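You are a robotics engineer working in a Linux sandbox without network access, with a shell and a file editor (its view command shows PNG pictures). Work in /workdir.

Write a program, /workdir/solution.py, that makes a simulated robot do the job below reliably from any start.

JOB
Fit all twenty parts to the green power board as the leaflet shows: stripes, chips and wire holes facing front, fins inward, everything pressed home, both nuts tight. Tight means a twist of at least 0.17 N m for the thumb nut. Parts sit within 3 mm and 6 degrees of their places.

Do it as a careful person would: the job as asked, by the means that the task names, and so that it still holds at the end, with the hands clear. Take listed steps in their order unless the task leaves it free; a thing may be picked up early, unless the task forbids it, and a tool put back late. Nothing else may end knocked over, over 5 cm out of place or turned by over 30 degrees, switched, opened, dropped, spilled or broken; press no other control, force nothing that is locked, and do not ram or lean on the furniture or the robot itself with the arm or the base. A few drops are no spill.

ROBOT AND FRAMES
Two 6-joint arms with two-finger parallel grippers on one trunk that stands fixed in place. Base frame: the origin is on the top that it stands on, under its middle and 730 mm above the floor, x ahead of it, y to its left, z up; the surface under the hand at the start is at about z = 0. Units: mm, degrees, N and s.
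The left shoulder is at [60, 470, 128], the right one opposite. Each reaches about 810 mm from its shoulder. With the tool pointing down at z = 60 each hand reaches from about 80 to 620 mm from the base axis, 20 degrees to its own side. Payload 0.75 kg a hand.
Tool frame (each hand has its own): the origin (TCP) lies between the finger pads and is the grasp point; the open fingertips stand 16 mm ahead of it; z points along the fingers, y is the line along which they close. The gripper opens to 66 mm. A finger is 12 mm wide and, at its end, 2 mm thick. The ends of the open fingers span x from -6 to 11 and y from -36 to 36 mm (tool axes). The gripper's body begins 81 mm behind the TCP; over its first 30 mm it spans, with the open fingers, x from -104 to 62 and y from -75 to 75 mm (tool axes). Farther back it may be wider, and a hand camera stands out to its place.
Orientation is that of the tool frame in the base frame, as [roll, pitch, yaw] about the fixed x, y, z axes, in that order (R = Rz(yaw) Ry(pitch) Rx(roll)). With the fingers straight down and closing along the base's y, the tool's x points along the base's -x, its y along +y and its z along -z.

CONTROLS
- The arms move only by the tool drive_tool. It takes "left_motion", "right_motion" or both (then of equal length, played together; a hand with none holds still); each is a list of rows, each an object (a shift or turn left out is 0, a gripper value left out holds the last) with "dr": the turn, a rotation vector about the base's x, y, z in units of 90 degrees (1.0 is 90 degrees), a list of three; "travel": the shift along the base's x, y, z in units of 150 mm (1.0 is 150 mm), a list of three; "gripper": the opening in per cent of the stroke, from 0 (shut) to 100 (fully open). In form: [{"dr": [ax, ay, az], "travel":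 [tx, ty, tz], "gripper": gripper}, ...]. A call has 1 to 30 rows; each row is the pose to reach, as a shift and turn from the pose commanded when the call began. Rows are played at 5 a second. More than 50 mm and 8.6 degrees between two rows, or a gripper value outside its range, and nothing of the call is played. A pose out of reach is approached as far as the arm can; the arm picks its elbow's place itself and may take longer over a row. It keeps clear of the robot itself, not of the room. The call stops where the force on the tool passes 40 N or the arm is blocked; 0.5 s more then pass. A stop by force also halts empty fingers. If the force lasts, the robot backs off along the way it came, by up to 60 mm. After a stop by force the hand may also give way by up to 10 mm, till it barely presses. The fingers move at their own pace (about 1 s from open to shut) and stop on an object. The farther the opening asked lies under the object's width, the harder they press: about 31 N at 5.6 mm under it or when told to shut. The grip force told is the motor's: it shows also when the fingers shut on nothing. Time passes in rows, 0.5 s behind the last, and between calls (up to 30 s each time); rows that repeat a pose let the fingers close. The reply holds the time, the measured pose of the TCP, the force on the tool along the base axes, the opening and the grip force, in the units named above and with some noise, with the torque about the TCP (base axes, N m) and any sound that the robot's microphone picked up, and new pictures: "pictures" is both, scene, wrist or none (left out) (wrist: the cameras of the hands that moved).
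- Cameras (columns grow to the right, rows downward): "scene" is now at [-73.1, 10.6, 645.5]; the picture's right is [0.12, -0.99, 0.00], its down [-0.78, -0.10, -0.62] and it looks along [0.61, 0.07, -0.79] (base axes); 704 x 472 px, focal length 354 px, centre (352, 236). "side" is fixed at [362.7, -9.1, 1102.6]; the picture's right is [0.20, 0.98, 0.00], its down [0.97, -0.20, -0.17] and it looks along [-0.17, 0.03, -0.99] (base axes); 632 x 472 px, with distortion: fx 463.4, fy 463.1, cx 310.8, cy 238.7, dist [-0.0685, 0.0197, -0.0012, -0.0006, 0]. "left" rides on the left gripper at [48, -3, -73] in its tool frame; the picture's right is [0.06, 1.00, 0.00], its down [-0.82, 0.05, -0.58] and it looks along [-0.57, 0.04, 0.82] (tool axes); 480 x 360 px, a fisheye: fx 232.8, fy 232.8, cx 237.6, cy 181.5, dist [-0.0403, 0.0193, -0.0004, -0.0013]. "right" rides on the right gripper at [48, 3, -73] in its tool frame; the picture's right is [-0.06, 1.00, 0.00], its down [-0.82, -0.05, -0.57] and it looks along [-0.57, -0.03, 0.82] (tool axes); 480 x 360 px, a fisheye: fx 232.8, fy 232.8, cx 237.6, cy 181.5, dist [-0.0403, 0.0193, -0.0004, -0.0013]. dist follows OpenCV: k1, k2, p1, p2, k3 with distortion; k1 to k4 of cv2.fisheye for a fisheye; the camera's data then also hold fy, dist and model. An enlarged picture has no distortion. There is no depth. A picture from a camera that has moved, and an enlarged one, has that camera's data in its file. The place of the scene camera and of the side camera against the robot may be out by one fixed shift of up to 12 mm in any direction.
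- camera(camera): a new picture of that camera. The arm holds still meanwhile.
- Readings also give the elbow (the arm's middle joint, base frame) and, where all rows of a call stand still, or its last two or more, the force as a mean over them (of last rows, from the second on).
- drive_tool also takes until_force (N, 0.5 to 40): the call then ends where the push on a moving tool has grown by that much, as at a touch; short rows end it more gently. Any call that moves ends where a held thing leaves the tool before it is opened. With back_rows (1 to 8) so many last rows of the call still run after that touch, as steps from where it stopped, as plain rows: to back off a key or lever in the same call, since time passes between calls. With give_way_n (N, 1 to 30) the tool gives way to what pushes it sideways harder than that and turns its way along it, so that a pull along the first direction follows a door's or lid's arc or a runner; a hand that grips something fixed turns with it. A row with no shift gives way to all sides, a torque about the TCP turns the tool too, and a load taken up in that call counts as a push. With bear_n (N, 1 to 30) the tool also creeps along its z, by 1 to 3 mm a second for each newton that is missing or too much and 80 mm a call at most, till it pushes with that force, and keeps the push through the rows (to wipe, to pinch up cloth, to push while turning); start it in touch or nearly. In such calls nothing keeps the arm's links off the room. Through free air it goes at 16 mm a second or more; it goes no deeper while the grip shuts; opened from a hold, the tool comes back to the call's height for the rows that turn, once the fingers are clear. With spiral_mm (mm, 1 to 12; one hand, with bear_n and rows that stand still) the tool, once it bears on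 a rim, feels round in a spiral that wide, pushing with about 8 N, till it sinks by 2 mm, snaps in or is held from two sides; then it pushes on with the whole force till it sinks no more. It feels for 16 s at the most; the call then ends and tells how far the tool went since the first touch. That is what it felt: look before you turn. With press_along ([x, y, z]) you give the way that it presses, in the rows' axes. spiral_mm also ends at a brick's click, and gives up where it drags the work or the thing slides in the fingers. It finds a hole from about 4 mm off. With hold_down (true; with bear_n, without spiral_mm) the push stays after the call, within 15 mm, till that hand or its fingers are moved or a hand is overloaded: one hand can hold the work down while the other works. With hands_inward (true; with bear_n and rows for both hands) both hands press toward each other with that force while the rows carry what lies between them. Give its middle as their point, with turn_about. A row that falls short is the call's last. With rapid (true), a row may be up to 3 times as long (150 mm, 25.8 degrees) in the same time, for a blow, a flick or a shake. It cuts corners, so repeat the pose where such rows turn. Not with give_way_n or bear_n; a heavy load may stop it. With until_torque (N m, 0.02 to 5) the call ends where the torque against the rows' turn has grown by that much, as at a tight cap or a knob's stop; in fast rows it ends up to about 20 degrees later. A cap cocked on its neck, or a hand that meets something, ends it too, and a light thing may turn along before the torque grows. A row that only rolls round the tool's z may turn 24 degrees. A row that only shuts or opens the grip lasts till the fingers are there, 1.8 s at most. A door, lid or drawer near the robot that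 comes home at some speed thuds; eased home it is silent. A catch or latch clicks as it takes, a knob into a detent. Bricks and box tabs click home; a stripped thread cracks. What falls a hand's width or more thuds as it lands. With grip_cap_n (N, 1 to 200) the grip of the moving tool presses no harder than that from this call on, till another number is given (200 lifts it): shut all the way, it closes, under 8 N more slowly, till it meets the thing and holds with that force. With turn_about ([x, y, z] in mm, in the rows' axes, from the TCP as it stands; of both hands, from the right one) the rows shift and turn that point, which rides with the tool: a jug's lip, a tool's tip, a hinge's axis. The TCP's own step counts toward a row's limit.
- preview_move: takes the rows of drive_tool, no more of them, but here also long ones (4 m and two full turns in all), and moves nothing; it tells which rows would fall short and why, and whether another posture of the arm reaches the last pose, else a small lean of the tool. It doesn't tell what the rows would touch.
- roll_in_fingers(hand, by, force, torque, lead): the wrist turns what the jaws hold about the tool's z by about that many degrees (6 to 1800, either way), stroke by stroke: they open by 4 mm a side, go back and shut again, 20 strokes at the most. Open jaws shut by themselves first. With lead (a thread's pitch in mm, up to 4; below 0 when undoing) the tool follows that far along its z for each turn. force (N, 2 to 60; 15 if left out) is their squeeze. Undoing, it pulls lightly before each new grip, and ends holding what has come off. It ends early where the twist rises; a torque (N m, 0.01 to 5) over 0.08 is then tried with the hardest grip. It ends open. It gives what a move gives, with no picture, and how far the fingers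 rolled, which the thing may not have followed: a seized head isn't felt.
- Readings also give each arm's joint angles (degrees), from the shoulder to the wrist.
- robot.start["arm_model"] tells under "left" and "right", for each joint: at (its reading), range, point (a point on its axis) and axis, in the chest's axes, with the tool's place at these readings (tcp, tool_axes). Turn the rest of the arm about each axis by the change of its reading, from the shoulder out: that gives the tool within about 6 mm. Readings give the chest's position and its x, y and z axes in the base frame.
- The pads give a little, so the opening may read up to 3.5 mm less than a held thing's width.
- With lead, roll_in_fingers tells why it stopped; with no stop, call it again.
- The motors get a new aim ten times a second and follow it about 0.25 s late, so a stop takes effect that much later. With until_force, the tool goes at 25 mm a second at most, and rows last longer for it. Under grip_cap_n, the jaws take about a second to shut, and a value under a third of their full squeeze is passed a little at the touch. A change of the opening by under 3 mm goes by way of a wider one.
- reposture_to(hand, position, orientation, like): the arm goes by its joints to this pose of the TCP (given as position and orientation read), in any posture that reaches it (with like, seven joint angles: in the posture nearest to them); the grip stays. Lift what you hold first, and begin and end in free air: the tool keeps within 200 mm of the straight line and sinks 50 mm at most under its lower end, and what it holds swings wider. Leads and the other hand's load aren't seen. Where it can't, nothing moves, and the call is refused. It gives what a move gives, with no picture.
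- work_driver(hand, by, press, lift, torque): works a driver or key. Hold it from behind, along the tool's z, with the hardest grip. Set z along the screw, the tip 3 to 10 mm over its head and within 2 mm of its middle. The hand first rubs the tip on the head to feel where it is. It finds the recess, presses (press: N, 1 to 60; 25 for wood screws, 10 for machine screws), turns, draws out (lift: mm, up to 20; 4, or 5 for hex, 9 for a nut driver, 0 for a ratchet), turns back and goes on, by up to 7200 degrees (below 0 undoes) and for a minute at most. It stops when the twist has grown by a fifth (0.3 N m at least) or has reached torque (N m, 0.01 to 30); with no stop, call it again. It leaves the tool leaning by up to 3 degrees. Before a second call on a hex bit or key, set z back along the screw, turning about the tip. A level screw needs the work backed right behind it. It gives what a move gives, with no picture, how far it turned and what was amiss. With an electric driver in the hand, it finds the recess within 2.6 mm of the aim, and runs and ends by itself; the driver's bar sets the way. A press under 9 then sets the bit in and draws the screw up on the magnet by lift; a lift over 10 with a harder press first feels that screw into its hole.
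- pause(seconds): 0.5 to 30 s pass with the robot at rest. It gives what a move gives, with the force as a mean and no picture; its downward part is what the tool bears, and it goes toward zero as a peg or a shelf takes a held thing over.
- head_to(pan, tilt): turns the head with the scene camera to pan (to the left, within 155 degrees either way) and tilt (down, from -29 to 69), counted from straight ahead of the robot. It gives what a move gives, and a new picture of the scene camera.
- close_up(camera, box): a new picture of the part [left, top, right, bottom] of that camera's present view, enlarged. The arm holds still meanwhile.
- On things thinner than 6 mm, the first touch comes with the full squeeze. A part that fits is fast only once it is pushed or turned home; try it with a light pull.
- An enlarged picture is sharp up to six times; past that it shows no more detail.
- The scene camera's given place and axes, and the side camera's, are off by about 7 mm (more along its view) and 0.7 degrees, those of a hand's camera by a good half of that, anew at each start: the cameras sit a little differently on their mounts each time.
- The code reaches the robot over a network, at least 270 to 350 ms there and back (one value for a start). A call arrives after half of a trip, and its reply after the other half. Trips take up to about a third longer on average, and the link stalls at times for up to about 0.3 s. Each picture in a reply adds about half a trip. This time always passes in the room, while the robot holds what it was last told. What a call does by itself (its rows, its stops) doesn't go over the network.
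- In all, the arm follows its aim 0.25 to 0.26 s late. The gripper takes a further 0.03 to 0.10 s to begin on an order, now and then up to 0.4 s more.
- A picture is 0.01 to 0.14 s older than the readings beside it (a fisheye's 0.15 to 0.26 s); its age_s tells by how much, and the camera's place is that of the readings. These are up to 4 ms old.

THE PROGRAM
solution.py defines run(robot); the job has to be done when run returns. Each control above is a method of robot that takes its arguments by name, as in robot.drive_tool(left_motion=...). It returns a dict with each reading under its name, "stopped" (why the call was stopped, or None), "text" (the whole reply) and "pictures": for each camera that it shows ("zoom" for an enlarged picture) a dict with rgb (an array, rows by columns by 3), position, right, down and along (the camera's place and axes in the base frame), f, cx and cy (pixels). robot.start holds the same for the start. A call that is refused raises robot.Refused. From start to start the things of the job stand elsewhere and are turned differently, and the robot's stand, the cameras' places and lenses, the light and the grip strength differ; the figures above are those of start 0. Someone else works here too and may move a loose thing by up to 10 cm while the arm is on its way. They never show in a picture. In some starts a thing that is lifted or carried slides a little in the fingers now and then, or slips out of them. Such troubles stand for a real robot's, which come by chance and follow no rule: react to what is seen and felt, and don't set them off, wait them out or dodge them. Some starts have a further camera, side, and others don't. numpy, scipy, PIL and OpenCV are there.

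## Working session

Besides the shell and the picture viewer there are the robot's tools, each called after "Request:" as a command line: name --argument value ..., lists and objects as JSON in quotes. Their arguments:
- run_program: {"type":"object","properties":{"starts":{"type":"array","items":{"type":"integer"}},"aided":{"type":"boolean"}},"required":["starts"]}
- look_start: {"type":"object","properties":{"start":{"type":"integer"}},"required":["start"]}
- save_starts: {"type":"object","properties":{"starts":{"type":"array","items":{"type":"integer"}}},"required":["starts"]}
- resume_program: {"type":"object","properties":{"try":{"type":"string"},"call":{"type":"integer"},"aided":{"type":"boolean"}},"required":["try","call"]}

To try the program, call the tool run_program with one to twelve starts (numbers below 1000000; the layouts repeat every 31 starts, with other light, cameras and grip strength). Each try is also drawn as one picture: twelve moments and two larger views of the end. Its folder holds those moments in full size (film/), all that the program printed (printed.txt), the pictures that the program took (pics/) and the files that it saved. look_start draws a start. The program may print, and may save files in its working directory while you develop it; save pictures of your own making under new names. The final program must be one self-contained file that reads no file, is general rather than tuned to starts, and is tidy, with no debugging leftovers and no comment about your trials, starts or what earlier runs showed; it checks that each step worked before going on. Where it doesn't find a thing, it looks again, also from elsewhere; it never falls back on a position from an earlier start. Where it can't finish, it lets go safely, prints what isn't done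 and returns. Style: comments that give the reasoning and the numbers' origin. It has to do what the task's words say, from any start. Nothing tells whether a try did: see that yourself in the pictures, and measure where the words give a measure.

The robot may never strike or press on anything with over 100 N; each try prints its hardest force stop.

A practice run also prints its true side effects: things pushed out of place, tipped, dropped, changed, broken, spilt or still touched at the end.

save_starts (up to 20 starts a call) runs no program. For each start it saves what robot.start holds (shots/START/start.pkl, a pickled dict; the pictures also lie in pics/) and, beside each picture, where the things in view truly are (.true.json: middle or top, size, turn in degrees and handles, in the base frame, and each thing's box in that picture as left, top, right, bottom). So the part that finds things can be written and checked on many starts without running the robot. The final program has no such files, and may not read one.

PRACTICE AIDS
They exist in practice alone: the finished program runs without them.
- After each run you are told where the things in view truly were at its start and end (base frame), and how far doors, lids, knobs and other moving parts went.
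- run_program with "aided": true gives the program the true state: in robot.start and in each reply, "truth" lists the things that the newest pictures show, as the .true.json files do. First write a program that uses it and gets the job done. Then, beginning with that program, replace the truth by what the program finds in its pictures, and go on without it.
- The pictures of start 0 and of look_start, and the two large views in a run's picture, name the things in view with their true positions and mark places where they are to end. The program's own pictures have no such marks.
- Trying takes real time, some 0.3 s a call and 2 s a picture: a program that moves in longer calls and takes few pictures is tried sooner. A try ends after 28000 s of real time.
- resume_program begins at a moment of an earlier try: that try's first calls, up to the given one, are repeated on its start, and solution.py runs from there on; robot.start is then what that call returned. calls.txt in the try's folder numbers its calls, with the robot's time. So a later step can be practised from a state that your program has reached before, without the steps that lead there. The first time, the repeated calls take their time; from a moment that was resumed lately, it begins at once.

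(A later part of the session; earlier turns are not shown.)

View /workdir/tmp/m1.png

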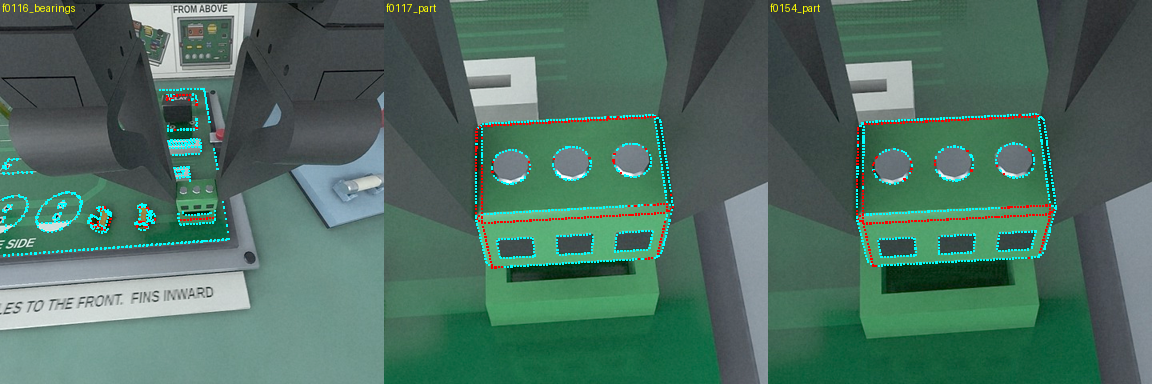

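```bash
cd /workdir && ls && wc -l src/*.py && cat src/a_geo.py src/b_see.py
```

```text
build.py
dev
exp
mont.py
pics
runs
shots
solution.py
src
src_v1
start0
tmp
  164 src/a_geo.py
  226 src/b_see.py
  190 src/c_models.py
  284 src/d_arm.py
   58 src/e_kit.py
  267 src/f_job.py
   25 src/z_dbg.py
 1214 total
import functools
import itertools

import cv2
import numpy as np
from scipy.spatial import ConvexHull
from scipy.spatial.distance import cdist
from scipy.spatial.transform import Rotation


# ------------------------------------------------------------------------------------------------
# Poses are 4 x 4 matrices, in millimetres. Angles are in degrees unless a name says otherwise.
# ------------------------------------------------------------------------------------------------

def pose(x=0.0, y=0.0, z=0.0, yaw=0.0, pitch=0.0, roll=0.0):
    T = np.eye(4)
    T[:3, :3] = Rotation.from_euler('xyz', [roll, pitch, yaw], degrees=True).as_matrix()
    T[:3, 3] = x, y, z
    return T


def step(d):
    """The pose of a shift d[:3] and a rotation vector d[3:]."""
    T = np.eye(4)
    T[:3, :3] = Rotation.from_rotvec(d[3:], degrees=True).as_matrix()
    T[:3, 3] = d[:3]
    return T


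def unstep(T):
    return np.r_[T[:3, 3], Rotation.from_matrix(T[:3, :3]).as_rotvec(degrees=True)]


def apply(T, points):
    return np.asarray(points) @ T[:3, :3].T + T[:3, 3]


def yaw_of(T):
    return np.degrees(np.arctan2(T[1, 0], T[0, 0]))


def tilt_of(T):
    return np.degrees(np.arccos(min(1.0, T[2, 2])))


def wrap(angle, period=360.0):
    return (angle + period / 2) % period - period / 2


inv = np.linalg.inv
norm = np.linalg.norm


# ------------------------------------------------------------------------------------------------
# Things are modelled as coloured convex solids; prints and holes are very flat solids on top.
# ------------------------------------------------------------------------------------------------

class Solid:
    """The convex hull of some points. One that isn't `traced` only hides what lies behind it."""

    def __init__(self, points, colour, traced=True):
        self.points, self.colour, self.traced = np.asarray(points, float), colour, traced

    def moved(self, T):
        return Solid(apply(T, self.points), self.colour, self.traced)


def box(x, y, z, colour, bevel=0.0, traced=True):
    """A box over three ranges (a number r stands for -r to r), its edges cut off by `bevel`."""
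    spans = np.array([(-s, s) if np.isscalar(s) else s for s in (x, y, z)], float)
    middle, half = spans.mean(1), np.abs(spans[:, 1] - spans[:, 0]) / 2
    corners = np.array(list(itertools.product((-1, 1), repeat=3)))
    cuts = 1 - np.eye(3) if bevel else np.zeros((1, 3))
    return Solid(np.vstack([middle + corners * (half - bevel * c) for c in cuts]), colour, traced)


def arc(radius, z, start=0.0, end=360.0, sides=48):
    a = np.radians(np.linspace(start, end, sides, endpoint=end - start < 360))
    return np.c_[radius * np.cos(a), radius * np.sin(a), np.full(sides, z)]


def turned(profile, colour, traced=True, **kw):
    """A body of revolution about z, from (radius, z) pairs."""
    return Solid(np.vstack([arc(r, z, **kw) for r, z in profile]), colour, traced)


def flat(outline, colour, layer=1):
    """A print on a level face: a pyramid so low that only its rim shows as an edge."""
    rim = np.asarray(outline, float) + (0, 0, 0.004 * layer)
    return Solid(np.vstack([rim, rim.mean(0) + (0, 0, 0.003)]), colour)


def disc(x, y, z, radius, colour, layer=1):
    return flat(arc(radius, z, sides=32) + (x, y, 0), colour, layer)


def patch(x, y, z, half_x, half_y, colour, layer=1):
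    return flat([(x + i * half_x, y + j * half_y, z) for i in (-1, 1) for j in (-1, 1)], colour, layer)


class Shape:
    """Solids joined to one rigid thing, with the tables that rays and edge tracing need."""

    def __init__(self, solids):
        self.solids = solids
        self.points = np.vstack([s.points for s in solids])
        self.colours = np.array([s.colour for s in solids], float)
        self.centres = np.array([(s.points.min(0) + s.points.max(0)) / 2 for s in solids])
        self.radii = np.array([norm(s.points - c, axis=1).max() for s, c in zip(solids, self.centres)])
        self.planes, ends, faces, first = [], [np.zeros((0, 2), int)], [np.zeros((0, 2, 3))], 0
        for solid in solids:
            hull = ConvexHull(solid.points)
            self.planes.append(hull.equations[np.unique(hull.equations.round(6), axis=0, return_index=True)[1]])
            i, k = np.nonzero(hull.neighbors > np.arange(len(hull.neighbors))[:, None])
            normals = np.stack([hull.equations[i, :3], hull.equations[hull.neighbors[i, k], :3]], 1)
            real = solid.traced & ((normals[:, 0] * normals[:, 1]).sum(1) < 0.9999)
            ends.append(first + np.c_[hull.simplices[i, (k + 1) % 3], hull.simplices[i, (k + 2) % 3]][real])
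            faces.append(normals[real])
            first += len(solid.points)
        self.ends, self.faces = np.vstack(ends), np.vstack(faces)
        self.sharp = (self.faces[:, 0] * self.faces[:, 1]).sum(1) < np.cos(np.radians(25))

    def blank(self):
        """The same thing without edges to trace."""
        return Shape([Solid(s.points, s.colour, False) for s in self.solids])


def cast(things, origin, rays):
    """Distance, colour and index of the first of `things`, (shape, pose) pairs, on each unit ray."""
    distance = np.full(len(rays), np.inf)
    colour, which = np.full((len(rays), 3), np.nan), np.full(len(rays), -1)
    for index, (shape, T) in enumerate(things):
        o, d = apply(inv(T), origin), rays @ T[:3, :3]
        centres = shape.centres - o
        passes = (centres ** 2).sum(1)[:, None] - (centres @ d.T) ** 2 < shape.radii[:, None] ** 2
        for k in np.nonzero(passes.any(1))[0]:
            near, planes = np.nonzero(passes[k])[0], shape.planes[k]
            slope = d[near] @ planes[:, :3].T
            t = -(planes[:, :3] @ o + planes[:, 3]) / np.where(slope == 0, 1e-12, slope)
            enter, leave = np.where(slope < 0, t, 0).max(1), np.where(slope >= 0, t, np.inf).min(1)
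            hit = (enter < leave) & (enter < distance[near])
            distance[near[hit]], colour[near[hit]], which[near[hit]] = enter[hit], shape.colours[k], index
    return distance, colour, which


def gap(points, things):
    """The least distance of the points from `things`, rather too small than too large."""
    least = 30.0
    for shape, T in things:
        local = apply(inv(T), points)
        for k in np.nonzero(cdist(shape.centres, local).min(1) < shape.radii + least)[0]:
            planes, own = shape.planes[k], shape.solids[k].points
            from_box = norm(local - np.clip(local, own.min(0), own.max(0)), axis=1)
            from_faces = (local @ planes[:, :3].T + planes[:, 3]).max(1)
            least = min(least, np.where(from_box > 0, np.maximum(from_box, from_faces), from_faces).min())
    return least


def skin(solids, parts=7):
    """Points spread over the faces of the solids."""
    shares = np.array([(i, j, parts - i - j) for i in range(parts + 1) for j in range(parts + 1 - i)]) / parts
    points = [(shares @ s.points[ConvexHull(s.points).simplices]).reshape(-1, 3) for s in solids]
    return np.unique(np.vstack(points).round(1), axis=0)
# ------------------------------------------------------------------------------------------------
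# Finding modelled things in pictures
# ------------------------------------------------------------------------------------------------

def camera_pose(picture):
    T = np.eye(4)
    T[:3, :3] = Rotation.from_matrix(np.array([picture[k] for k in ('right', 'down', 'along')]).T).as_matrix()
    T[:3, 3] = picture['position']
    return T


class View:
    """A picture without distortion, and the pose that its camera is taken to have."""

    def __init__(self, picture, T):
        self.rgb = cv2.GaussianBlur(picture['rgb'].astype(np.float32), (0, 0), 0.7)
        self.f, self.centre, self.T = picture['f'], np.array([picture['cx'], picture['cy']]), T
        self.size = np.array(self.rgb.shape[1::-1])
        self.raw = picture['rgb']  #DBG

    def project(self, points):
        p = apply(inv(self.T), points)
        return self.f * p[..., :2] / np.maximum(p[..., 2:], 1.0) + self.centre

    def rays(self, pixels):
        d = np.c_[(pixels - self.centre) / self.f, np.ones(len(pixels))] @ self.T[:3, :3].T
        return d / norm(d, axis=1)[:, None]

    def holds(self, pixels, margin=3):
        return ((pixels > margin) & (pixels < self.size - margin)).all(-1)

    def read(self, pixels):
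        """Colours at a two-dimensional array of places; a pixel's middle lies at .5."""
        return cv2.remap(self.rgb, (pixels - 0.5).astype(np.float32), None, cv2.INTER_CUBIC,
                         borderMode=cv2.BORDER_REPLICATE)


def tint(rgb):
    """Log colour, with brightness counting little: it changes with shade, the hue hardly does."""
    logs = np.log(np.maximum(rgb, 0) + 12)
    return logs - 0.6 * logs.mean(-1, keepdims=True)


class Trace:
    """Points on the edges of `things` that the view should show, and the edges found near them."""

    def __init__(self, view, things, others, spacing=4.0, most=900):
        self.view = view
        eye, ends, self.source = view.T[:3, 3], [], []
        for shape, T in things:
            towards = apply(inv(T), eye) - shape.points[shape.ends[:, 0]]
            lit = (shape.faces * towards[:, None]).sum(2) > 0
            shown = shape.ends[(lit[:, 0] != lit[:, 1]) | (shape.sharp & lit.all(1))]
            ends.append(apply(T, shape.points)[shown])
            self.source.append(shown)
        ends = np.vstack(ends)
        depth = apply(inv(view.T), ends.mean(1))[:, 2]
        pixels = view.project(ends)
        seen = (depth > 20) & (pixels.max(1) > 0).all(1) & (pixels.min(1) < view.size).all(1)
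        across = np.cross(ends[:, 1] - ends[:, 0], (ends.mean(1) - eye) / norm(ends.mean(1) - eye, axis=1)[:, None])
        lengths = np.r_[0, np.cumsum(seen * norm(across, axis=1) * view.f / np.maximum(depth, 20))]
        marks = np.arange(spacing / 2, lengths[-1], spacing)
        edge = np.searchsorted(lengths, marks) - 1
        share = (marks - lengths[edge]) / (lengths[edge + 1] - lengths[edge])
        direction = ends[edge, 1] - ends[edge, 0]
        points = ends[edge, 0] + share[:, None] * direction
        pixels = view.project(points)
        along = view.project(points + 1e-3 * direction) - pixels
        normals = along[:, ::-1] * (1, -1) / np.maximum(norm(along, axis=1), 1e-12)[:, None]
        keep = np.nonzero(view.holds(pixels))[0]
        sides = np.vstack([pixels[keep] + s * normals[keep] for s in (0, -1, 1)])
        distance, colour, _ = cast(things + others, eye, view.rays(sides))
        free = np.nonzero(distance[:len(keep)] > norm(points[keep] - eye, axis=1) - 0.3)[0]
        free = free[np.linspace(0, len(free) - 1, min(most, len(free))).astype(int)]
        keep, colour = keep[free], colour.reshape(3, -1, 3)[:, free]
        self.points, self.pixels, self.normals = points[keep], pixels[keep], normals[keep]
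        self.edge, self.share = edge[keep], share[keep]
        self.contrast = tint(colour[2]) - tint(colour[1])

    def slopes(self, pivot):
        """How far each point moves across its edge, in pixels, per unit of a step made at `pivot`."""
        local = apply(inv(pivot), self.points)
        moved = [self.view.project(apply(pivot @ step(0.01 * e), local)) for e in np.eye(6)]
        return np.stack([((m - self.pixels) * self.normals).sum(1) / 0.01 for m in moved], 1)

    def measure(self, reach, folds=True):
        """Offsets and weights of the likeliest edges within `reach` pixels of each point.

        Folds within one colour are faint and would be drawn to a stronger edge next to them, so
        they are of use only once the pose is nearly right.
        """
        s = np.arange(-reach - 3, reach + 4.0)
        line = self.pixels[:, None] + s[:, None] * self.normals[:, None]
        aside = self.normals[:, None, ::-1] * (1, -1)
        rgb = sum(self.view.read(line + t * aside) for t in (-1.5, 0, 1.5)) / 3
        rise = norm(rgb[:, 3:-1] - rgb[:, 1:-3], axis=2)
        left, mid, right = rise[:, :-2], rise[:, 1:-1], rise[:, 2:]
        peak = (mid > left) & (mid >= right) & self.view.holds(line[:, 3:-3], 1)
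        offset = s[3:-3] + 0.5 * (left - right) / np.minimum(left - 2 * mid + right, -1e-6)
        strength = (mid / (rgb[:, 3:-3].mean(2) + 40)) ** 2
        # An edge between two known colours has to change the right way; a fold may change either way.
        change = tint(rgb[:, 5:-1]) - tint(rgb[:, 1:-5])
        contrast = np.nan_to_num(self.contrast)[:, None]
        agree = (change * contrast).sum(2) / (norm(change, axis=2) * norm(contrast, axis=2) + 1e-6)
        known = norm(contrast, axis=2) > 0.05
        self.sure = known[:, 0] | np.isnan(self.contrast[:, 0])
        trust = np.where(known, np.clip(0.35 + 0.8 * agree, 0.03, 1), np.where(self.sure[:, None], 0.7, 0.3 * folds))
        weight = peak * trust * strength / (strength + 0.12 ** 2)
        best = np.argsort(-weight, axis=1)[:, :5 + int(reach) // 8]
        return np.take_along_axis(offset * peak, best, 1), np.take_along_axis(weight, best, 1)


def match(slopes, offsets, weights, blur, starts, stiffness, centre):
    """Moves each of the steps `starts` to where the edges agree best; gives them and their scores.

    Each point is drawn to the found edges within about `blur` pixels; a spring of the given
    stiffness ties the step to `centre`. Neighbouring points err together, so they count a fraction.
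    """
    steps, count = starts, 0.3
    for _ in range(4):
        gap = offsets - (steps @ slopes.T)[..., None]
        pull = weights * np.exp(-0.5 * (gap / blur) ** 2)
        total = pull.sum(2) + 0.15
        hold = count * pull.sum(2) / total / blur ** 2
        information = np.einsum('hn,ni,nj->hij', hold, slopes, slopes, optimize=True) + stiffness
        force = count * ((pull * gap).sum(2) / total / blur ** 2) @ slopes - (steps - centre) @ stiffness
        steps = steps + np.linalg.solve(information, force[..., None])[..., 0]
    spring = 0.5 * np.einsum('hi,ij,hj->h', steps - centre, stiffness, steps - centre)
    return steps, count * np.log(total / 0.15).sum(1) - spring, information


class Fit:
    """Shifts and turns `things` as one until their edges lie on those in the views.

    `sigma` is how far they may be off, as a step (mm, degrees) made at the pose `pivot`. The result
    has `move` (to multiply their poses with), `step`, `error` (its standard deviations), `count`
    (the edge points in view) and `quality` (the share of them that the picture bears out).
    """

    def __init__(self, views, things, others, pivot, sigma):
        sigma = np.array(sigma, float)
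        stiffness = np.diag(sigma ** -2.0)
        self.step, self.error, self.move = np.zeros(6), sigma, np.eye(4)
        self.count = self.quality = self.score = 0
        random = np.random.default_rng(0)
        for stage in range(4):
            moved = [(shape, self.move @ T) for shape, T in things]
            self.traces = [Trace(view, moved, others, most=(350, 500, 900, 900)[stage]) for view in views]
            self.traces = [t for t in self.traces if len(t.points) > 8]
            if not self.traces:
                return
            slopes = np.vstack([t.slopes(self.move @ pivot) for t in self.traces])
            width = (1.0, 0.25, 0.0, 0.0)[stage]
            doubt = np.percentile(norm(slopes * sigma, axis=1), 80) * width
            found = [t.measure(int(np.clip(2.5 * doubt, 5, 90)), folds=stage == 3) for t in self.traces]
            offsets, weights = (np.vstack(f) for f in zip(*found))
            steps, blur = np.zeros((1, 6)), max(doubt / 4, (1.5, 1.5, 1.5, 0.9)[stage])
            if width:
                # Try many steps drawn from the doubt, and follow the most promising ones.
                steps = np.vstack([steps, random.normal(size=(1500, 6)) * sigma * width])
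                grid = np.arange(-100, 101.0)
                table = (weights[:, None] * np.exp(-0.5 * ((offsets[:, None] - grid[:, None]) / blur) ** 2)).sum(2)
                at = np.clip((steps @ slopes.T).round().astype(int) + 100, 0, 200)
                scores = np.log(table + 0.15)[np.arange(len(slopes)), at].sum(1)
                steps = steps[np.r_[0, np.argsort(-scores)[:24]]]
            while True:
                steps, scores, information = match(slopes, offsets, weights, blur, steps, stiffness, -self.step)
                best = np.argsort(-scores)[:max(4, len(steps) * 2 // 3)]
                steps, scores, information = steps[best], scores[best], information[best]
                if blur <= (2.5, 1.2, 0.8, 0.6)[stage]:
                    break
                blur *= 0.65
            self.step = unstep(step(self.step) @ step(steps[0]))
            self.move = pivot @ step(self.step) @ inv(pivot)
        sure = np.concatenate([t.sure for t in self.traces])
        gap = offsets - (slopes @ steps[0])[:, None]
        self.borne = (weights * (np.abs(gap) < 1.2)).max(1) > 0.25
        self.count, self.quality = sure.sum(), self.borne[sure].sum() / max(sure.sum(), 1)
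        self.error, self.score = np.sqrt(np.diag(inv(information[0]))), scores[0]


def find(view, things, pivot, reach, yaws, grain, ground=(), cover=()):
    """Rough search for `things` within `reach` of `pivot`, turned about it by any of `yaws`.

    The picture is redrawn as seen from above on the plane of the pivot, at `grain` mm a pixel, and
    compared by colour with the model drawn the same way, on a rim of `ground`; what `cover` hides is
    left out. Gives (misfit, move) pairs, the best first.
    """
    eye, origin = view.T[:3, 3], pivot[:3, 3]
    corners = np.vstack([apply(T, shape.points) for shape, T in things])
    cast_down = eye + (corners - eye) * ((origin[2] - eye[2]) / (corners[:, 2:] - eye[2]))
    half = min(int(norm(cast_down - origin, axis=1).max() / grain) + 4, 80)
    shift = int(reach / grain)

    def plane(n):
        x, y = np.mgrid[-n:n + 1, -n:n + 1] * grain
        return origin + np.stack([x, y, 0 * x], -1)

    pixels = view.project(plane(half + shift))
    hidden = cast(cover, eye, view.rays(pixels.reshape(-1, 2)))[2].reshape(pixels.shape[:2]) >= 0
    seen = cv2.erode((view.holds(pixels) & ~hidden).astype(np.float32), np.ones((3, 3)))
    image = cv2.GaussianBlur(tint(view.read(pixels)), (0, 0), 0.6) * seen[..., None]
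    rays = plane(half).reshape(-1, 3) - eye
    rays /= norm(rays, axis=1)[:, None]
    results = []
    for yaw in yaws:
        turn = pose(*origin, yaw) @ pose(*-origin)
        _, colour, which = cast([(shape, turn @ T) for shape, T in things] + list(ground), eye, rays)
        mask = ((which >= 0) & (which < len(things))).reshape(2 * half + 1, -1).astype(np.float32)
        if ground:
            mask = cv2.dilate(mask, np.ones((7, 7))) * (which >= 0).reshape(mask.shape)
        model = (np.nan_to_num(tint(colour)).reshape(*mask.shape, 3) * mask[..., None]).astype(np.float32)

        def total(a, b):
            return cv2.matchTemplate(a.astype(np.float32), b.astype(np.float32), cv2.TM_CCORR)

        # Mean squared difference over the pixels in view, less most of what a colour cast explains.
        count = total(seen, mask)
        square = total((image ** 2).sum(2), mask) - 2 * total(image, model) + total(seen, (model ** 2).sum(2))
        count_safe = np.maximum(count, 1)
        bias = sum((total(image[..., c], mask) - total(seen, model[..., c])) ** 2 for c in range(3))
        misfit = (square - 0.7 * bias / count_safe) / count_safe
        misfit[count < max(0.6 * count.max(), 1)] = np.inf
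        i, j = np.unravel_index(np.argmin(misfit), misfit.shape)
        results.append((misfit[i, j], pose((i - shift) * grain, (j - shift) * grain) @ turn))
    return sorted(results, key=lambda r: r[0])
```

```bash
cd /workdir && cat src/c_models.py src/e_kit.py && cat dev/params.json | head -c 3000
```

```text
# ------------------------------------------------------------------------------------------------
# The kit. Sizes were measured from enlarged pictures taken from several sides. The board's frame
# lies in the middle of its top face, x to the back and y to the left. A part's frame lies in the
# middle of the face that it stands on, and is parallel to the board's once the part is fitted.
# ------------------------------------------------------------------------------------------------

GREEN, FOAM, TABLE = (40, 92, 58), (105, 140, 168), (68, 108, 94)
WHITE, BLACK, HOLE, STEEL = (200, 205, 205), (36, 36, 40), (12, 12, 14), (145, 152, 165)
YELLOW, BLUE, NAVY, RED = (185, 165, 35), (35, 75, 160), (38, 46, 85), (150, 42, 48)
LIME, BROWN, BRASS, COPPER = (48, 140, 70), (128, 64, 40), (120, 100, 25), (150, 95, 50)


def relay():
    return [box(P('relay.x', 10), P('relay.y', 15), (0, P('relay.h', 22)), BLACK, P('relay.b', 1))]


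def film_capacitor():
    return [box(P('film.x', 7.5), P('film.y', 16), (0, P('film.h', 25)), YELLOW, P('film.b', 1))]


def large_transformer():
    top = P('lT.h', 44)
    return [box(P('lT.bx', 20), P('lT.by', 20), (0, P('lT.bh', 4)), BLACK, P('lT.bb', 0.6)),
            box(P('lT.x', 9), P('lT.y', 26.7), (P('lT.z', 4), top - 0.2), BLACK, P('lT.b', 1)),
            box(P('lT.tx', 6), P('lT.ty', 27), (4, top), YELLOW, 0.2),
            box(P('lT.cx', 22), P('lT.cy', 18), (P('lT.c0', 11), P('lT.c1', 36)), YELLOW, P('lT.cb', 4))]


def small_transformer():
    top = P('sT.h', 25)
    return [box(P('sT.bx', 12.5), P('sT.by', 11), (0, P('sT.bh', 3)), BLACK, P('sT.bb', 0.6)),
            box(P('sT.x', 5.5), P('sT.y', 13.2), (P('sT.z', 3), top - 0.2), BLACK, P('sT.b', 1)),
            box(P('sT.tx', 3.5), P('sT.ty', 13.5), (3, top), BLUE, 0.2),
            box(P('sT.cx', 12), P('sT.cy', 9), (P('sT.c0', 7), P('sT.c1', 20)), BLUE, P('sT.cb', 2.5))]


def choke():
    r, w, b, inner = P('chk.r', 17.8), P('chk.w', 9), P('chk.b', 1.5), P('chk.i', 7)
    loop = [(r, w - b), (r - b, w), (inner + b, w), (inner, w - b)]
    wire = Solid([(x, j * P('chk.t', 0.7), k * z) for x, z in loop for j in (-1, 1) for k in (-1, 1)], COPPER)
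    ring = [wire.moved(pose(yaw=P('chk.a', 0) * 3 + k * 360 / 22)) for k in range(22)]
    ring.append(turned([(P('chk.cr', 16.3), k * P('chk.cw', 7.5)) for k in (-1, 1)], (60, 115, 75), traced=False))
    return [box(P('chk.bx', 10), P('chk.by', 16), (0, P('chk.bh', 3)), WHITE, P('chk.bb', 0.6)),
            *[s.moved(pose(0, 0, P('chk.z', 21), pitch=90)) for s in ring]]


def striped_capacitor():
    r, h, b, s = P('cap.r', 15), P('cap.h', 45), P('cap.b', 1.2), P('cap.s', 26)
    stripe = [(r + 0.1, P('cap.s0', 3)), (r + 0.1, h - b), (r - b + 0.1, h + 0.05)]
    return [turned([(r, 0), (r, h - b), (r - b, h)], NAVY),
            turned(stripe, WHITE, start=180 - s, end=180 + s, sides=8),
            flat(np.vstack([arc(r - b + 0.1, h + 0.05, 180 - s, 180 + s, 8), [(-1, 0, h + 0.05)]]), WHITE),
            disc(0, 0, h + 0.06, P('cap.d', 11.5), (170, 174, 184), 2)]


def heat_sink():
    """Fins towards -x; the two transistors sit on the back."""
    y, h, back = P('hs.y', 45), P('hs.h', 42), P('hs.back', 12)
    return [box((P('hs.front', -12), back), y, (h - 1.2, h), STEEL, 0.3),
            box((-12, back), y, (0, h - 1.3), STEEL, traced=False),
            *[box((back, P('hs.tx', 16.5)), (k * P('hs.t0', 14), k * P('hs.t1', 30)), (P('hs.tz0', 10), P('hs.tz1', 31)),
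                  BLACK, 0.6) for k in (-1, 1)]]


def fan():
    side = P('fan.w', 7.5)
    hubs = [disc(0, 0, side, P('fan.hub', 8), WHITE).moved(pose(0, 0, 25, roll=r)) for r in (-90, 90)]
    return [box(P('fan.x', 25), side, (0, P('fan.h', 50)), BLACK), *hubs]


def clamp_bar():
    h = P('bar.h', 9)
    return [box(P('bar.x', 20), P('bar.y', 46), (0, h), BROWN),
            *[disc(0, k * P('bar.hy', 30), h, P('bar.hr', 3), HOLE) for k in (-1, 1)]]


def thumb_nut():
    r, h, b = P('nut.r', 11.2), P('nut.h', 16), P('nut.b', 0.6)
    return [turned([(r, P('nut.z', 6)), (r, h - b), (r - b, h)], BLACK),
            turned([(P('nut.n', 6), 0), (P('nut.n', 6), 6)], BLACK, traced=False),
            disc(0, 0, h, P('nut.hole', 3), HOLE)]


def fuse():
    """Its frame lies in the middle of its axis."""
    r, end, cap = P('fuse.r', 5.1), P('fuse.l', 19), P('fuse.c', 10.5)
    caps = [turned([(r, k * cap), (r, k * (end - 0.6)), (r - 0.6, k * end)], STEEL, traced=False) for k in (-1, 1)]
    tube = turned([(P('fuse.t', 4.9), -cap), (P('fuse.t', 4.9), cap)], (200, 195, 175))
    return [s.moved(pose(roll=90)) for s in (tube, *caps)]


def terminal_block():
    x, h = P('term.x', 7), P('term.h', 16)
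    wires = [patch(0, k * P('term.p', 7.6), x, P('term.wh', 3), P('term.ww', 2.5), HOLE).moved(pose(0, 0, P('term.wz', 6), pitch=-90))
             for k in (-1, 0, 1)]
    screws = [disc(P('term.sx', 0), k * P('term.p', 7.6), h + P('term.sz', 0.3), P('term.sr', 2.3), STEEL) for k in (-1, 0, 1)]
    return [box(x, P('term.y', 12.5), (0, h), LIME, P('term.b', 0.8)), *wires, *screws]


def blue_card():
    t = P('card.t', 0.8)
    return [box(t, P('blue.y', 25), (0, P('blue.h', 30)), BLUE, 0.2),
            box((P('card.cx', -3.3), -t), (P('blue.c0', -6), P('blue.c1', 14)), (P('blue.cz0', 12), P('blue.cz1', 20)), BLACK, 0.5)]


def red_card():
    t = P('card.t', 0.8)
    return [box(t, P('red.y', 19), (0, P('red.h', 30)), RED, 0.2),
            box((P('card.cx', -3.3), -t), (P('red.c0', -5), P('red.c1', 11)), (P('red.cz0', 12), P('red.cz1', 20)), BLACK, 0.5)]


def board():
    solids = [box(P('pcb.x', 100), P('pcb.y', 140), (-1.6, 0), GREEN),
              box(106, 146, (-10, -2), (60, 62, 68), traced=False),
              box(118, 158, (-20, -10), (105, 112, 125), traced=False)]
    line = P('pcb.line', 0.3)

    def pads(x, y, places):
        for dx, dy in places:
            solids.extend([disc(x + dx, y + dy, 0, P('pcb.ring', 3), (165, 170, 170), 3), disc(x + dx, y + dy, 0, P('pcb.hole', 1.55), HOLE, 4)])

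    def printed(x, y, half_x, half_y, places):
        solids.extend([patch(x, y, 0, half_x + line, half_y + line, WHITE), patch(x, y, 0, half_x - line, half_y - line, GREEN, 2)])
        pads(x, y, places)

    for y in (115, 73, 31, -11):
        r = P('pcb.capr', 16)
        solids += [disc(-70, y, 0, r + line, WHITE),
                   flat(arc(r - line, 0, -P('pcb.capa', 125), P('pcb.capa', 125), 32) + (-70, y, 0), GREEN, 2)]
        pads(-70, y, [(-5, 0), (5, 0)])
    for y in (100, 42):
        printed(-22, y, P('pcb.fx', 8.5), P('pcb.fy', 17), [(0, -13.5), (0, 13.5)])
    for x in (26, 74):
        printed(x, 60, P('pcb.hx', 13), P('pcb.hy', 46), [(0, -36), (0, 36)])
    printed(-12, -16, P('pcb.sx', 13.5), P('pcb.sy', 14.5), itertools.product((-10, 10), (-8, 8)))
    printed(62, -36, P('pcb.lx', 23), P('pcb.ly', 28), itertools.product((-17, 17), (-15, 15)))
    printed(74, -109, P('pcb.cx', 12), P('pcb.cy', 19), [(0, -12), (0, 12)])
    printed(28, -109, P('pcb.rx', 11), P('pcb.ry', 16), [(6, 11), (-6, 11), (0, -11)])
    for y in (P('post.y0', 30), P('post.y1', 90)):
        r, h, s, top = P('post.r', 4), P('post.h', 40), P('post.s', 2.5), P('post.top', 62)
        solids += [s.moved(pose(P('post.x', 50), y)) for s in (
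            turned([(r, 0), (r, h)], BRASS, sides=6), turned([(s, h), (s, top - s), (0.7 * s, top - 0.3 * s), (0.1, top)], WHITE, sides=16))]
    for k in (-1, 1):
        x0, x1, x2, y0, y1, h = P('g.x0', 18), P('g.x1', 25.5), P('g.x2', 28.5), P('g.y0', 8), P('g.y1', 11), P('g.h', 14)
        walls = [box((k * x1, k * x2), y1, (0, h), WHITE, P('g.b', 0.7))]
        walls += [box((k * x0, k * x1), (j * y0, j * y1), (0, h), WHITE, P('g.b', 0.7)) for j in (-1, 1)]
        solids += [s.moved(pose(P('g.x', 50), P('g.y', 124))) for s in walls]

    def socket(x, y, half_x, half_y, height, wall_x, wall_y, colour):
        solids.extend([box((x - half_x, x + half_x), (y - half_y, y + half_y), (0, height), colour),
                       patch(x, y, height, half_x - wall_x, half_y - wall_y, np.array(colour) * 0.4)])

    socket(P('sb.x', -14), P('sb.y', -100), P('s.hx', 5), P('sb.hy', 26), P('s.h', 8), P('s.wx', 3.5), P('s.wy', 4), WHITE)
    socket(P('sr.x', -47), P('sr.y', -94), P('s.hx', 5), P('sr.hy', 20), P('s.h', 8), P('s.wx', 3.5), P('s.wy', 4), WHITE)
    socket(P('st.x', -79), P('st.y', -118), P('st.hx', 8), P('st.hy', 13), P('st.h', 9), P('st.wx', 3), P('st.wy', 3), LIME)
    for k in (-1, 1):
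        y0, y1, h = P('cl.y0', 11.5), P('cl.y1', 17.5), P('cl.h', 13)
        clip = [box((j * P('cl.x0', 5.3), j * P('cl.x1', 7.3)), (k * y0, k * y1), (0, h), BRASS, 0.4) for j in (-1, 1)]
        clip += [box(6, (k * y0, k * y1), (0, P('cl.z', 3)), BRASS),
                 box(P('cl.sx', 3), (k * P('cl.s0', 19.6), k * P('cl.s1', 21.6)), (0, P('cl.sh', 10)), BRASS, 0.4)]
        solids += [s.moved(pose(P('cl.x', -79), P('cl.y', -65))) for s in clip]
    for k in (-1, 1):
        solids.append(box(11, (k * 136, k * 158), (-10, P('knob.h', 12)), RED, traced=False))
    return solids


def finger():
    """The finger on the tool's +y side with the grip shut: a wedge that meets the other at its tip."""
    tip = [(P('f.near', 7.3), 0, 16), (P('f.far', -2.4), 0, 16)]
    root = [(x, y, -25) for x in (P('f.nx', 16), P('f.fx', -16.5)) for y in (P('f.ny', 4), P('f.oy', 18))]
    knuckle = turned([(12, 6.5), (12, 28)], BLACK, traced=False, sides=16).moved(pose(13.5, 0, -49, roll=-90))
    shank = Solid([(x, y, z) for x, y0, z in ((16.5, 3.3, -24), (-17, 3.3, -24), (21, 6, -60), (-30, 6, -55), (21, 6, -80), (-21, 6, -80))
                   for y in (y0, 20 if z > -30 else 36)], BLACK, traced=False)
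    return [Solid(tip + root, BLACK), knuckle, shank]


def finger_pair(opening):
    right = finger()
    left = [s.moved(np.diag([1, -1, 1, 1.0])) for s in right]
    return [s.moved(pose(y=opening / 2)) for s in right] + [s.moved(pose(y=-opening / 2)) for s in left]


def gripper_body():
    """What stands behind the fingers: the body as the robot's data give it, and the camera."""
    return [box((-104, 62), 75, (-111, -81), BLACK), box((32, 76), 23, (-105, -62), BLACK)]


def mat(half_x, half_y):
    """Its frame lies in the middle of the foam's top face."""
    return [box(half_x, half_y, (P('mat.z', -10), 0), FOAM), box(half_x, half_y, (-14, P('mat.z', -10)), BLACK, traced=False)]
# ------------------------------------------------------------------------------------------------
# The twenty parts, in the leaflet's order
# ------------------------------------------------------------------------------------------------

BOARD_HEIGHT, MAT_HEIGHT = 22.0, 14.0          # top faces of the board and of the foam, over the table


class Trouble(Exception):
    """A step didn't work."""


class Part:
    """One part and how it is handled.

    side    the arm that handles it, which is also its mat's side
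    rest    its pose on its mat, as the kit is packed
    place   its pose on the board
    widths  its width between the fingers for each turn of the hand about its z that gives a firm
            hold, the best first; at 0 the fingers close along its y
    height  how high on it the fingertips grip
    travel  how far it goes down from the first touch to its place
    push    the force that presses it home
    """

    def __init__(self, name, solids, side, rest, place, widths, height, travel=5.0, push=15.0):
        self.name, self.shape, self.side, self.rest, self.place = name, Shape(solids), side, rest, place
        self.widths, self.height, self.travel, self.push = widths, height, travel, push
        self.top = self.shape.points[:, 2].max()
        self.T, self.state = None, 'loose'

    def grip(self, turn, lean):
        """The tool's pose in the part's frame. Leaning towards its camera, the hand reaches farther."""
        return pose(z=self.height, yaw=turn) @ pose(pitch=-lean) @ DOWN @ inv(TIPS)


def kit():
    round_cap, round_nut = dict.fromkeys((90, 60, 120, 30, 150, 0), 30), dict.fromkeys((135, 90, 0, 45), 23)
    caps = [(-95.3, 0, -11), (-31.4, 180, 31), (32.3, 90, 73), (96.1, 0, 115)]
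    return [
        Part('relay', relay(), 'right', pose(-78, -81), pose(28, -109), {0: 30, 90: 20}, 8),
        Part('small transformer', small_transformer(), 'right', pose(-12, -84.5), pose(-12, -16), {0: 27, 90: 24}, 11),
        Part('right film capacitor', film_capacitor(), 'left', pose(-37, 25.5), pose(-22, 42), {0: 32, 90: 15}, 9),
        Part('left film capacitor', film_capacitor(), 'left', pose(-37, 94.6), pose(-22, 100), {0: 32, 90: 15}, 9),
        Part('terminal block', terminal_block(), 'right', pose(-78, -4), pose(-80, -118, 10), {0: 24, 90: 14}, 6, 8),
        Part('fuse', fuse(), 'right', pose(-78, 77, 12), pose(-82, -64, 9.2), {90: 9.6}, -3, 8, 20),
        Part('ring choke', choke(), 'right', pose(66, -52, yaw=-90), pose(74, -109), {90: 18}, 28),
        Part('large transformer', large_transformer(), 'right', pose(66, 36), pose(62, -36), {90: 41.5}, 23),
        Part('fan', fan(), 'left', pose(93, -71, yaw=-90), pose(50, 125), {0: 15}, 32, 17.5),
        Part('rear heat sink', heat_sink(), 'left', pose(21.2, 65.5), pose(74, 60), {90: 24}, 24),
        Part('front heat sink', heat_sink(), 'left', pose(21.2, -65.5), pose(26, 60, yaw=180), {90: 24}, 24),
        Part('clamp bar', clamp_bar(), 'left', pose(93, 50), pose(50, 60, 42), {90: 40}, 3, 20.5, 8),
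        Part('right thumb nut', thumb_nut(), 'left', pose(-37, -99), pose(50, 30, 51), round_nut, 7, 11.5),
        Part('left thumb nut', thumb_nut(), 'left', pose(-37, -39), pose(50, 90, 51), round_nut, 7, 11.5),
        *[Part(f'striped capacitor {k + 1}', striped_capacitor(), 'left', pose(-98, y, yaw=yaw), pose(-70, to), round_cap, 24)
          for k, (y, yaw, to) in enumerate(caps)],
        Part('red card', red_card(), 'right', pose(-14, -12.2, yaw=180), pose(-47, -94, 10), {90: 1.7}, 26, 8),
        Part('blue card', blue_card(), 'right', pose(-10.4, 72.2), pose(-14, -100, 10), {90: 1.7}, 26, 8),
    ]
{
"at.barx": 93.056,
"at.bary": 49.971,
"at.bluex": -10.439,
"at.bluey": 72.262,
"at.cap1x": -97.782,
"at.cap1y": 96.141,
"at.cap2x": -97.729,
"at.cap2y": 32.269,
"at.cap3x": -97.762,
"at.cap3y": -31.442,
"at.cap4x": -97.844,
"at.cap4y": -95.26,
"at.chkx": 66.081,
"at.chky": -52.034,
"at.fanx": 93.015,
"at.fany": -71.014,
"at.film1x": -36.807,
"at.film1y": 94.637,
"at.film2x": -36.807,
"at.film2y": 25.531,
"at.fusex": -78.061,
"at.fusey": 77.089,
"at.fusez": 12.0,
"at.hs1x": 21.205,
"at.hs1y": 65.504,
"at.hs2x": 21.325,
"at.hs2y": -65.452,
"at.lTx": 66.071,
"at.lTy": 35.972,
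"at.nut1x": -36.75,
"at.nut1y": -38.948,
"at.nut2x": -36.735,
"at.nut2y": -98.946,
"at.redx": -14.342,
"at.redy": -12.213,
"at.relayx": -78.01,
"at.relayy": -81.047,
"at.sTx": -11.968,
"at.sTy": -84.539,
"at.termx": -78.09,
"at.termy": -3.951,
"bar.h": 9.0,
"bar.hr": 3.0,
"bar.hy": 30.0,
"blue.c0": -6.256,
"blue.c1": 14.092,
"blue.cz0": 17.504,
"blue.cz1": 25.696,
"blue.h": 36.33,
"blue.y": 25.809,
"cap.b": 1.2,
"cap.d": 11.0,
"cap.h": 44.5,
"cap.r": 15.0,
"cap.s": 27.5,
"cap.s0": 3.0,
"card.cx": -4.06,
"card.t": 0.872,
"chk.a": 2.689,
"chk.b": 1.896,
"chk.bb": 0.6,
"chk.bh": 3.919,
"chk.bx": 10.92,
"chk.by": 17.962,
"chk.cr": 16.3,
"chk.cw": 7.5,
"chk.i": 6.994,
"chk.r": 17.985,
"chk.t": 0.6,
"chk.w": 8.879,
"chk.z": 21.905,
"cl.h": 12.0,
"cl.s0": 20.1,
"cl.s1": 22.0,
"cl.sh": 10.0,
"cl.sx": 2.9,
"cl.x": -82.0,
"cl.x0": 5.4,
"cl.x1": 7.4,
"cl.y": -64.0,
"cl.y0": 11.7,
"cl.y1": 17.3,
"cl.z": 4.0,
"f.far": -2.65,
"f.fx": -16.417,
"f.near": 7.888,
"f.nx": 15.3,
"f.ny": 3.629,
"f.oy": 19.673,
"fan.h": 50.0,
"fan.hub": 9.0,
"fan.w": 7.5,
"film.h": 25.0,
"fuse.c": 10.5,
"fuse.l": 19.0,
"fuse.r": 5.15,
"fuse.t": 4.8,
"g.b": 0.0,
"g.h": 17.4,
"g.x": 50.0,
"g.x0": 19.2,
"g.x1": 25.7,
"g.x2": 28.7,
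"g.y": 125.0,
"g.y0": 8.2,
"g.y1": 11.0,
"hs.back": 12.0,
"hs.front": -12.0,
"hs.h": 41.6,
"hs.t0": 14.0,
"hs.t1": 30.0,
"hs.tx": 17.0,
"hs.tz0": 12.0,
"hs.tz1": 33.8,
"hs.y": 45.0,
"lT.b": 1.0,
"lT.bb": 0.6,
"lT.bh": 5.012,
"lT.bx": 22.028,
"lT.by": 21.527,
"lT.c0": 8.819,
"lT.c1": 38.942,
"lT.cb": 5.0,
"lT.cx": 20.725,
"lT.cy": 17.879,
"lT.h": 44.05,
"lT.tx": 7.007,
"lT.ty": 27.11,
"lT.x": 10.669,
"lT.y": 27.107,
"lT.z": 4.865,
"mat.Lx": 125.035,
"mat.Ly": 122.526,
"mat.Rx": 100.05,
"mat.Ry": 110.045,
"mat.z": -10.197,
"nut.h": 15.8,
"nut.hole": 2.9,
"nut.r": 11.5,
"nut.z": 5.5,
"pcb.capa": 127.0,
"pcb.capr": 15.8,
"pcb.cx": 11.8,
"pcb.cy": 18.8,
"pcb.fx": 8.3,
"pcb.fy": 16.8,
"pcb.hole": 1.35,
"pcb.hx": 12.8,
"pcb.hy": 45.8,
"pcb.line": 0.4,
"pcb.lx": 22.8,
"pcb.ly": 27.8,
"pcb.ring": 3.0,
"pcb.rx": 10.8,
"pcb.ry": 15.8,
"pcb.sx": 13.3,
"pcb.sy": 14.3,
"pcb.x": 100.0,
"pcb.y": 140.0,
"post.h": 39.0,
"post.r": 4.2,
"post.s": 2.5,
"post.top": 62.5,
"post.x": 50.0,
"post.y0": 30.0,
"post.y1": 90.0,
"red.c0": -4.864,
"red.c1": 10.841,
"red.cz0": 17.301,
"red.cz1": 25.48,
"red.h": 36.314,
"red.y": 19.823,
"relay.b": 1.0,
"relay.h": 22.0,
"relay.x": 10.0,
"relay.y": 15.0,
"s.h": 10.0,
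"s.hx": 
```

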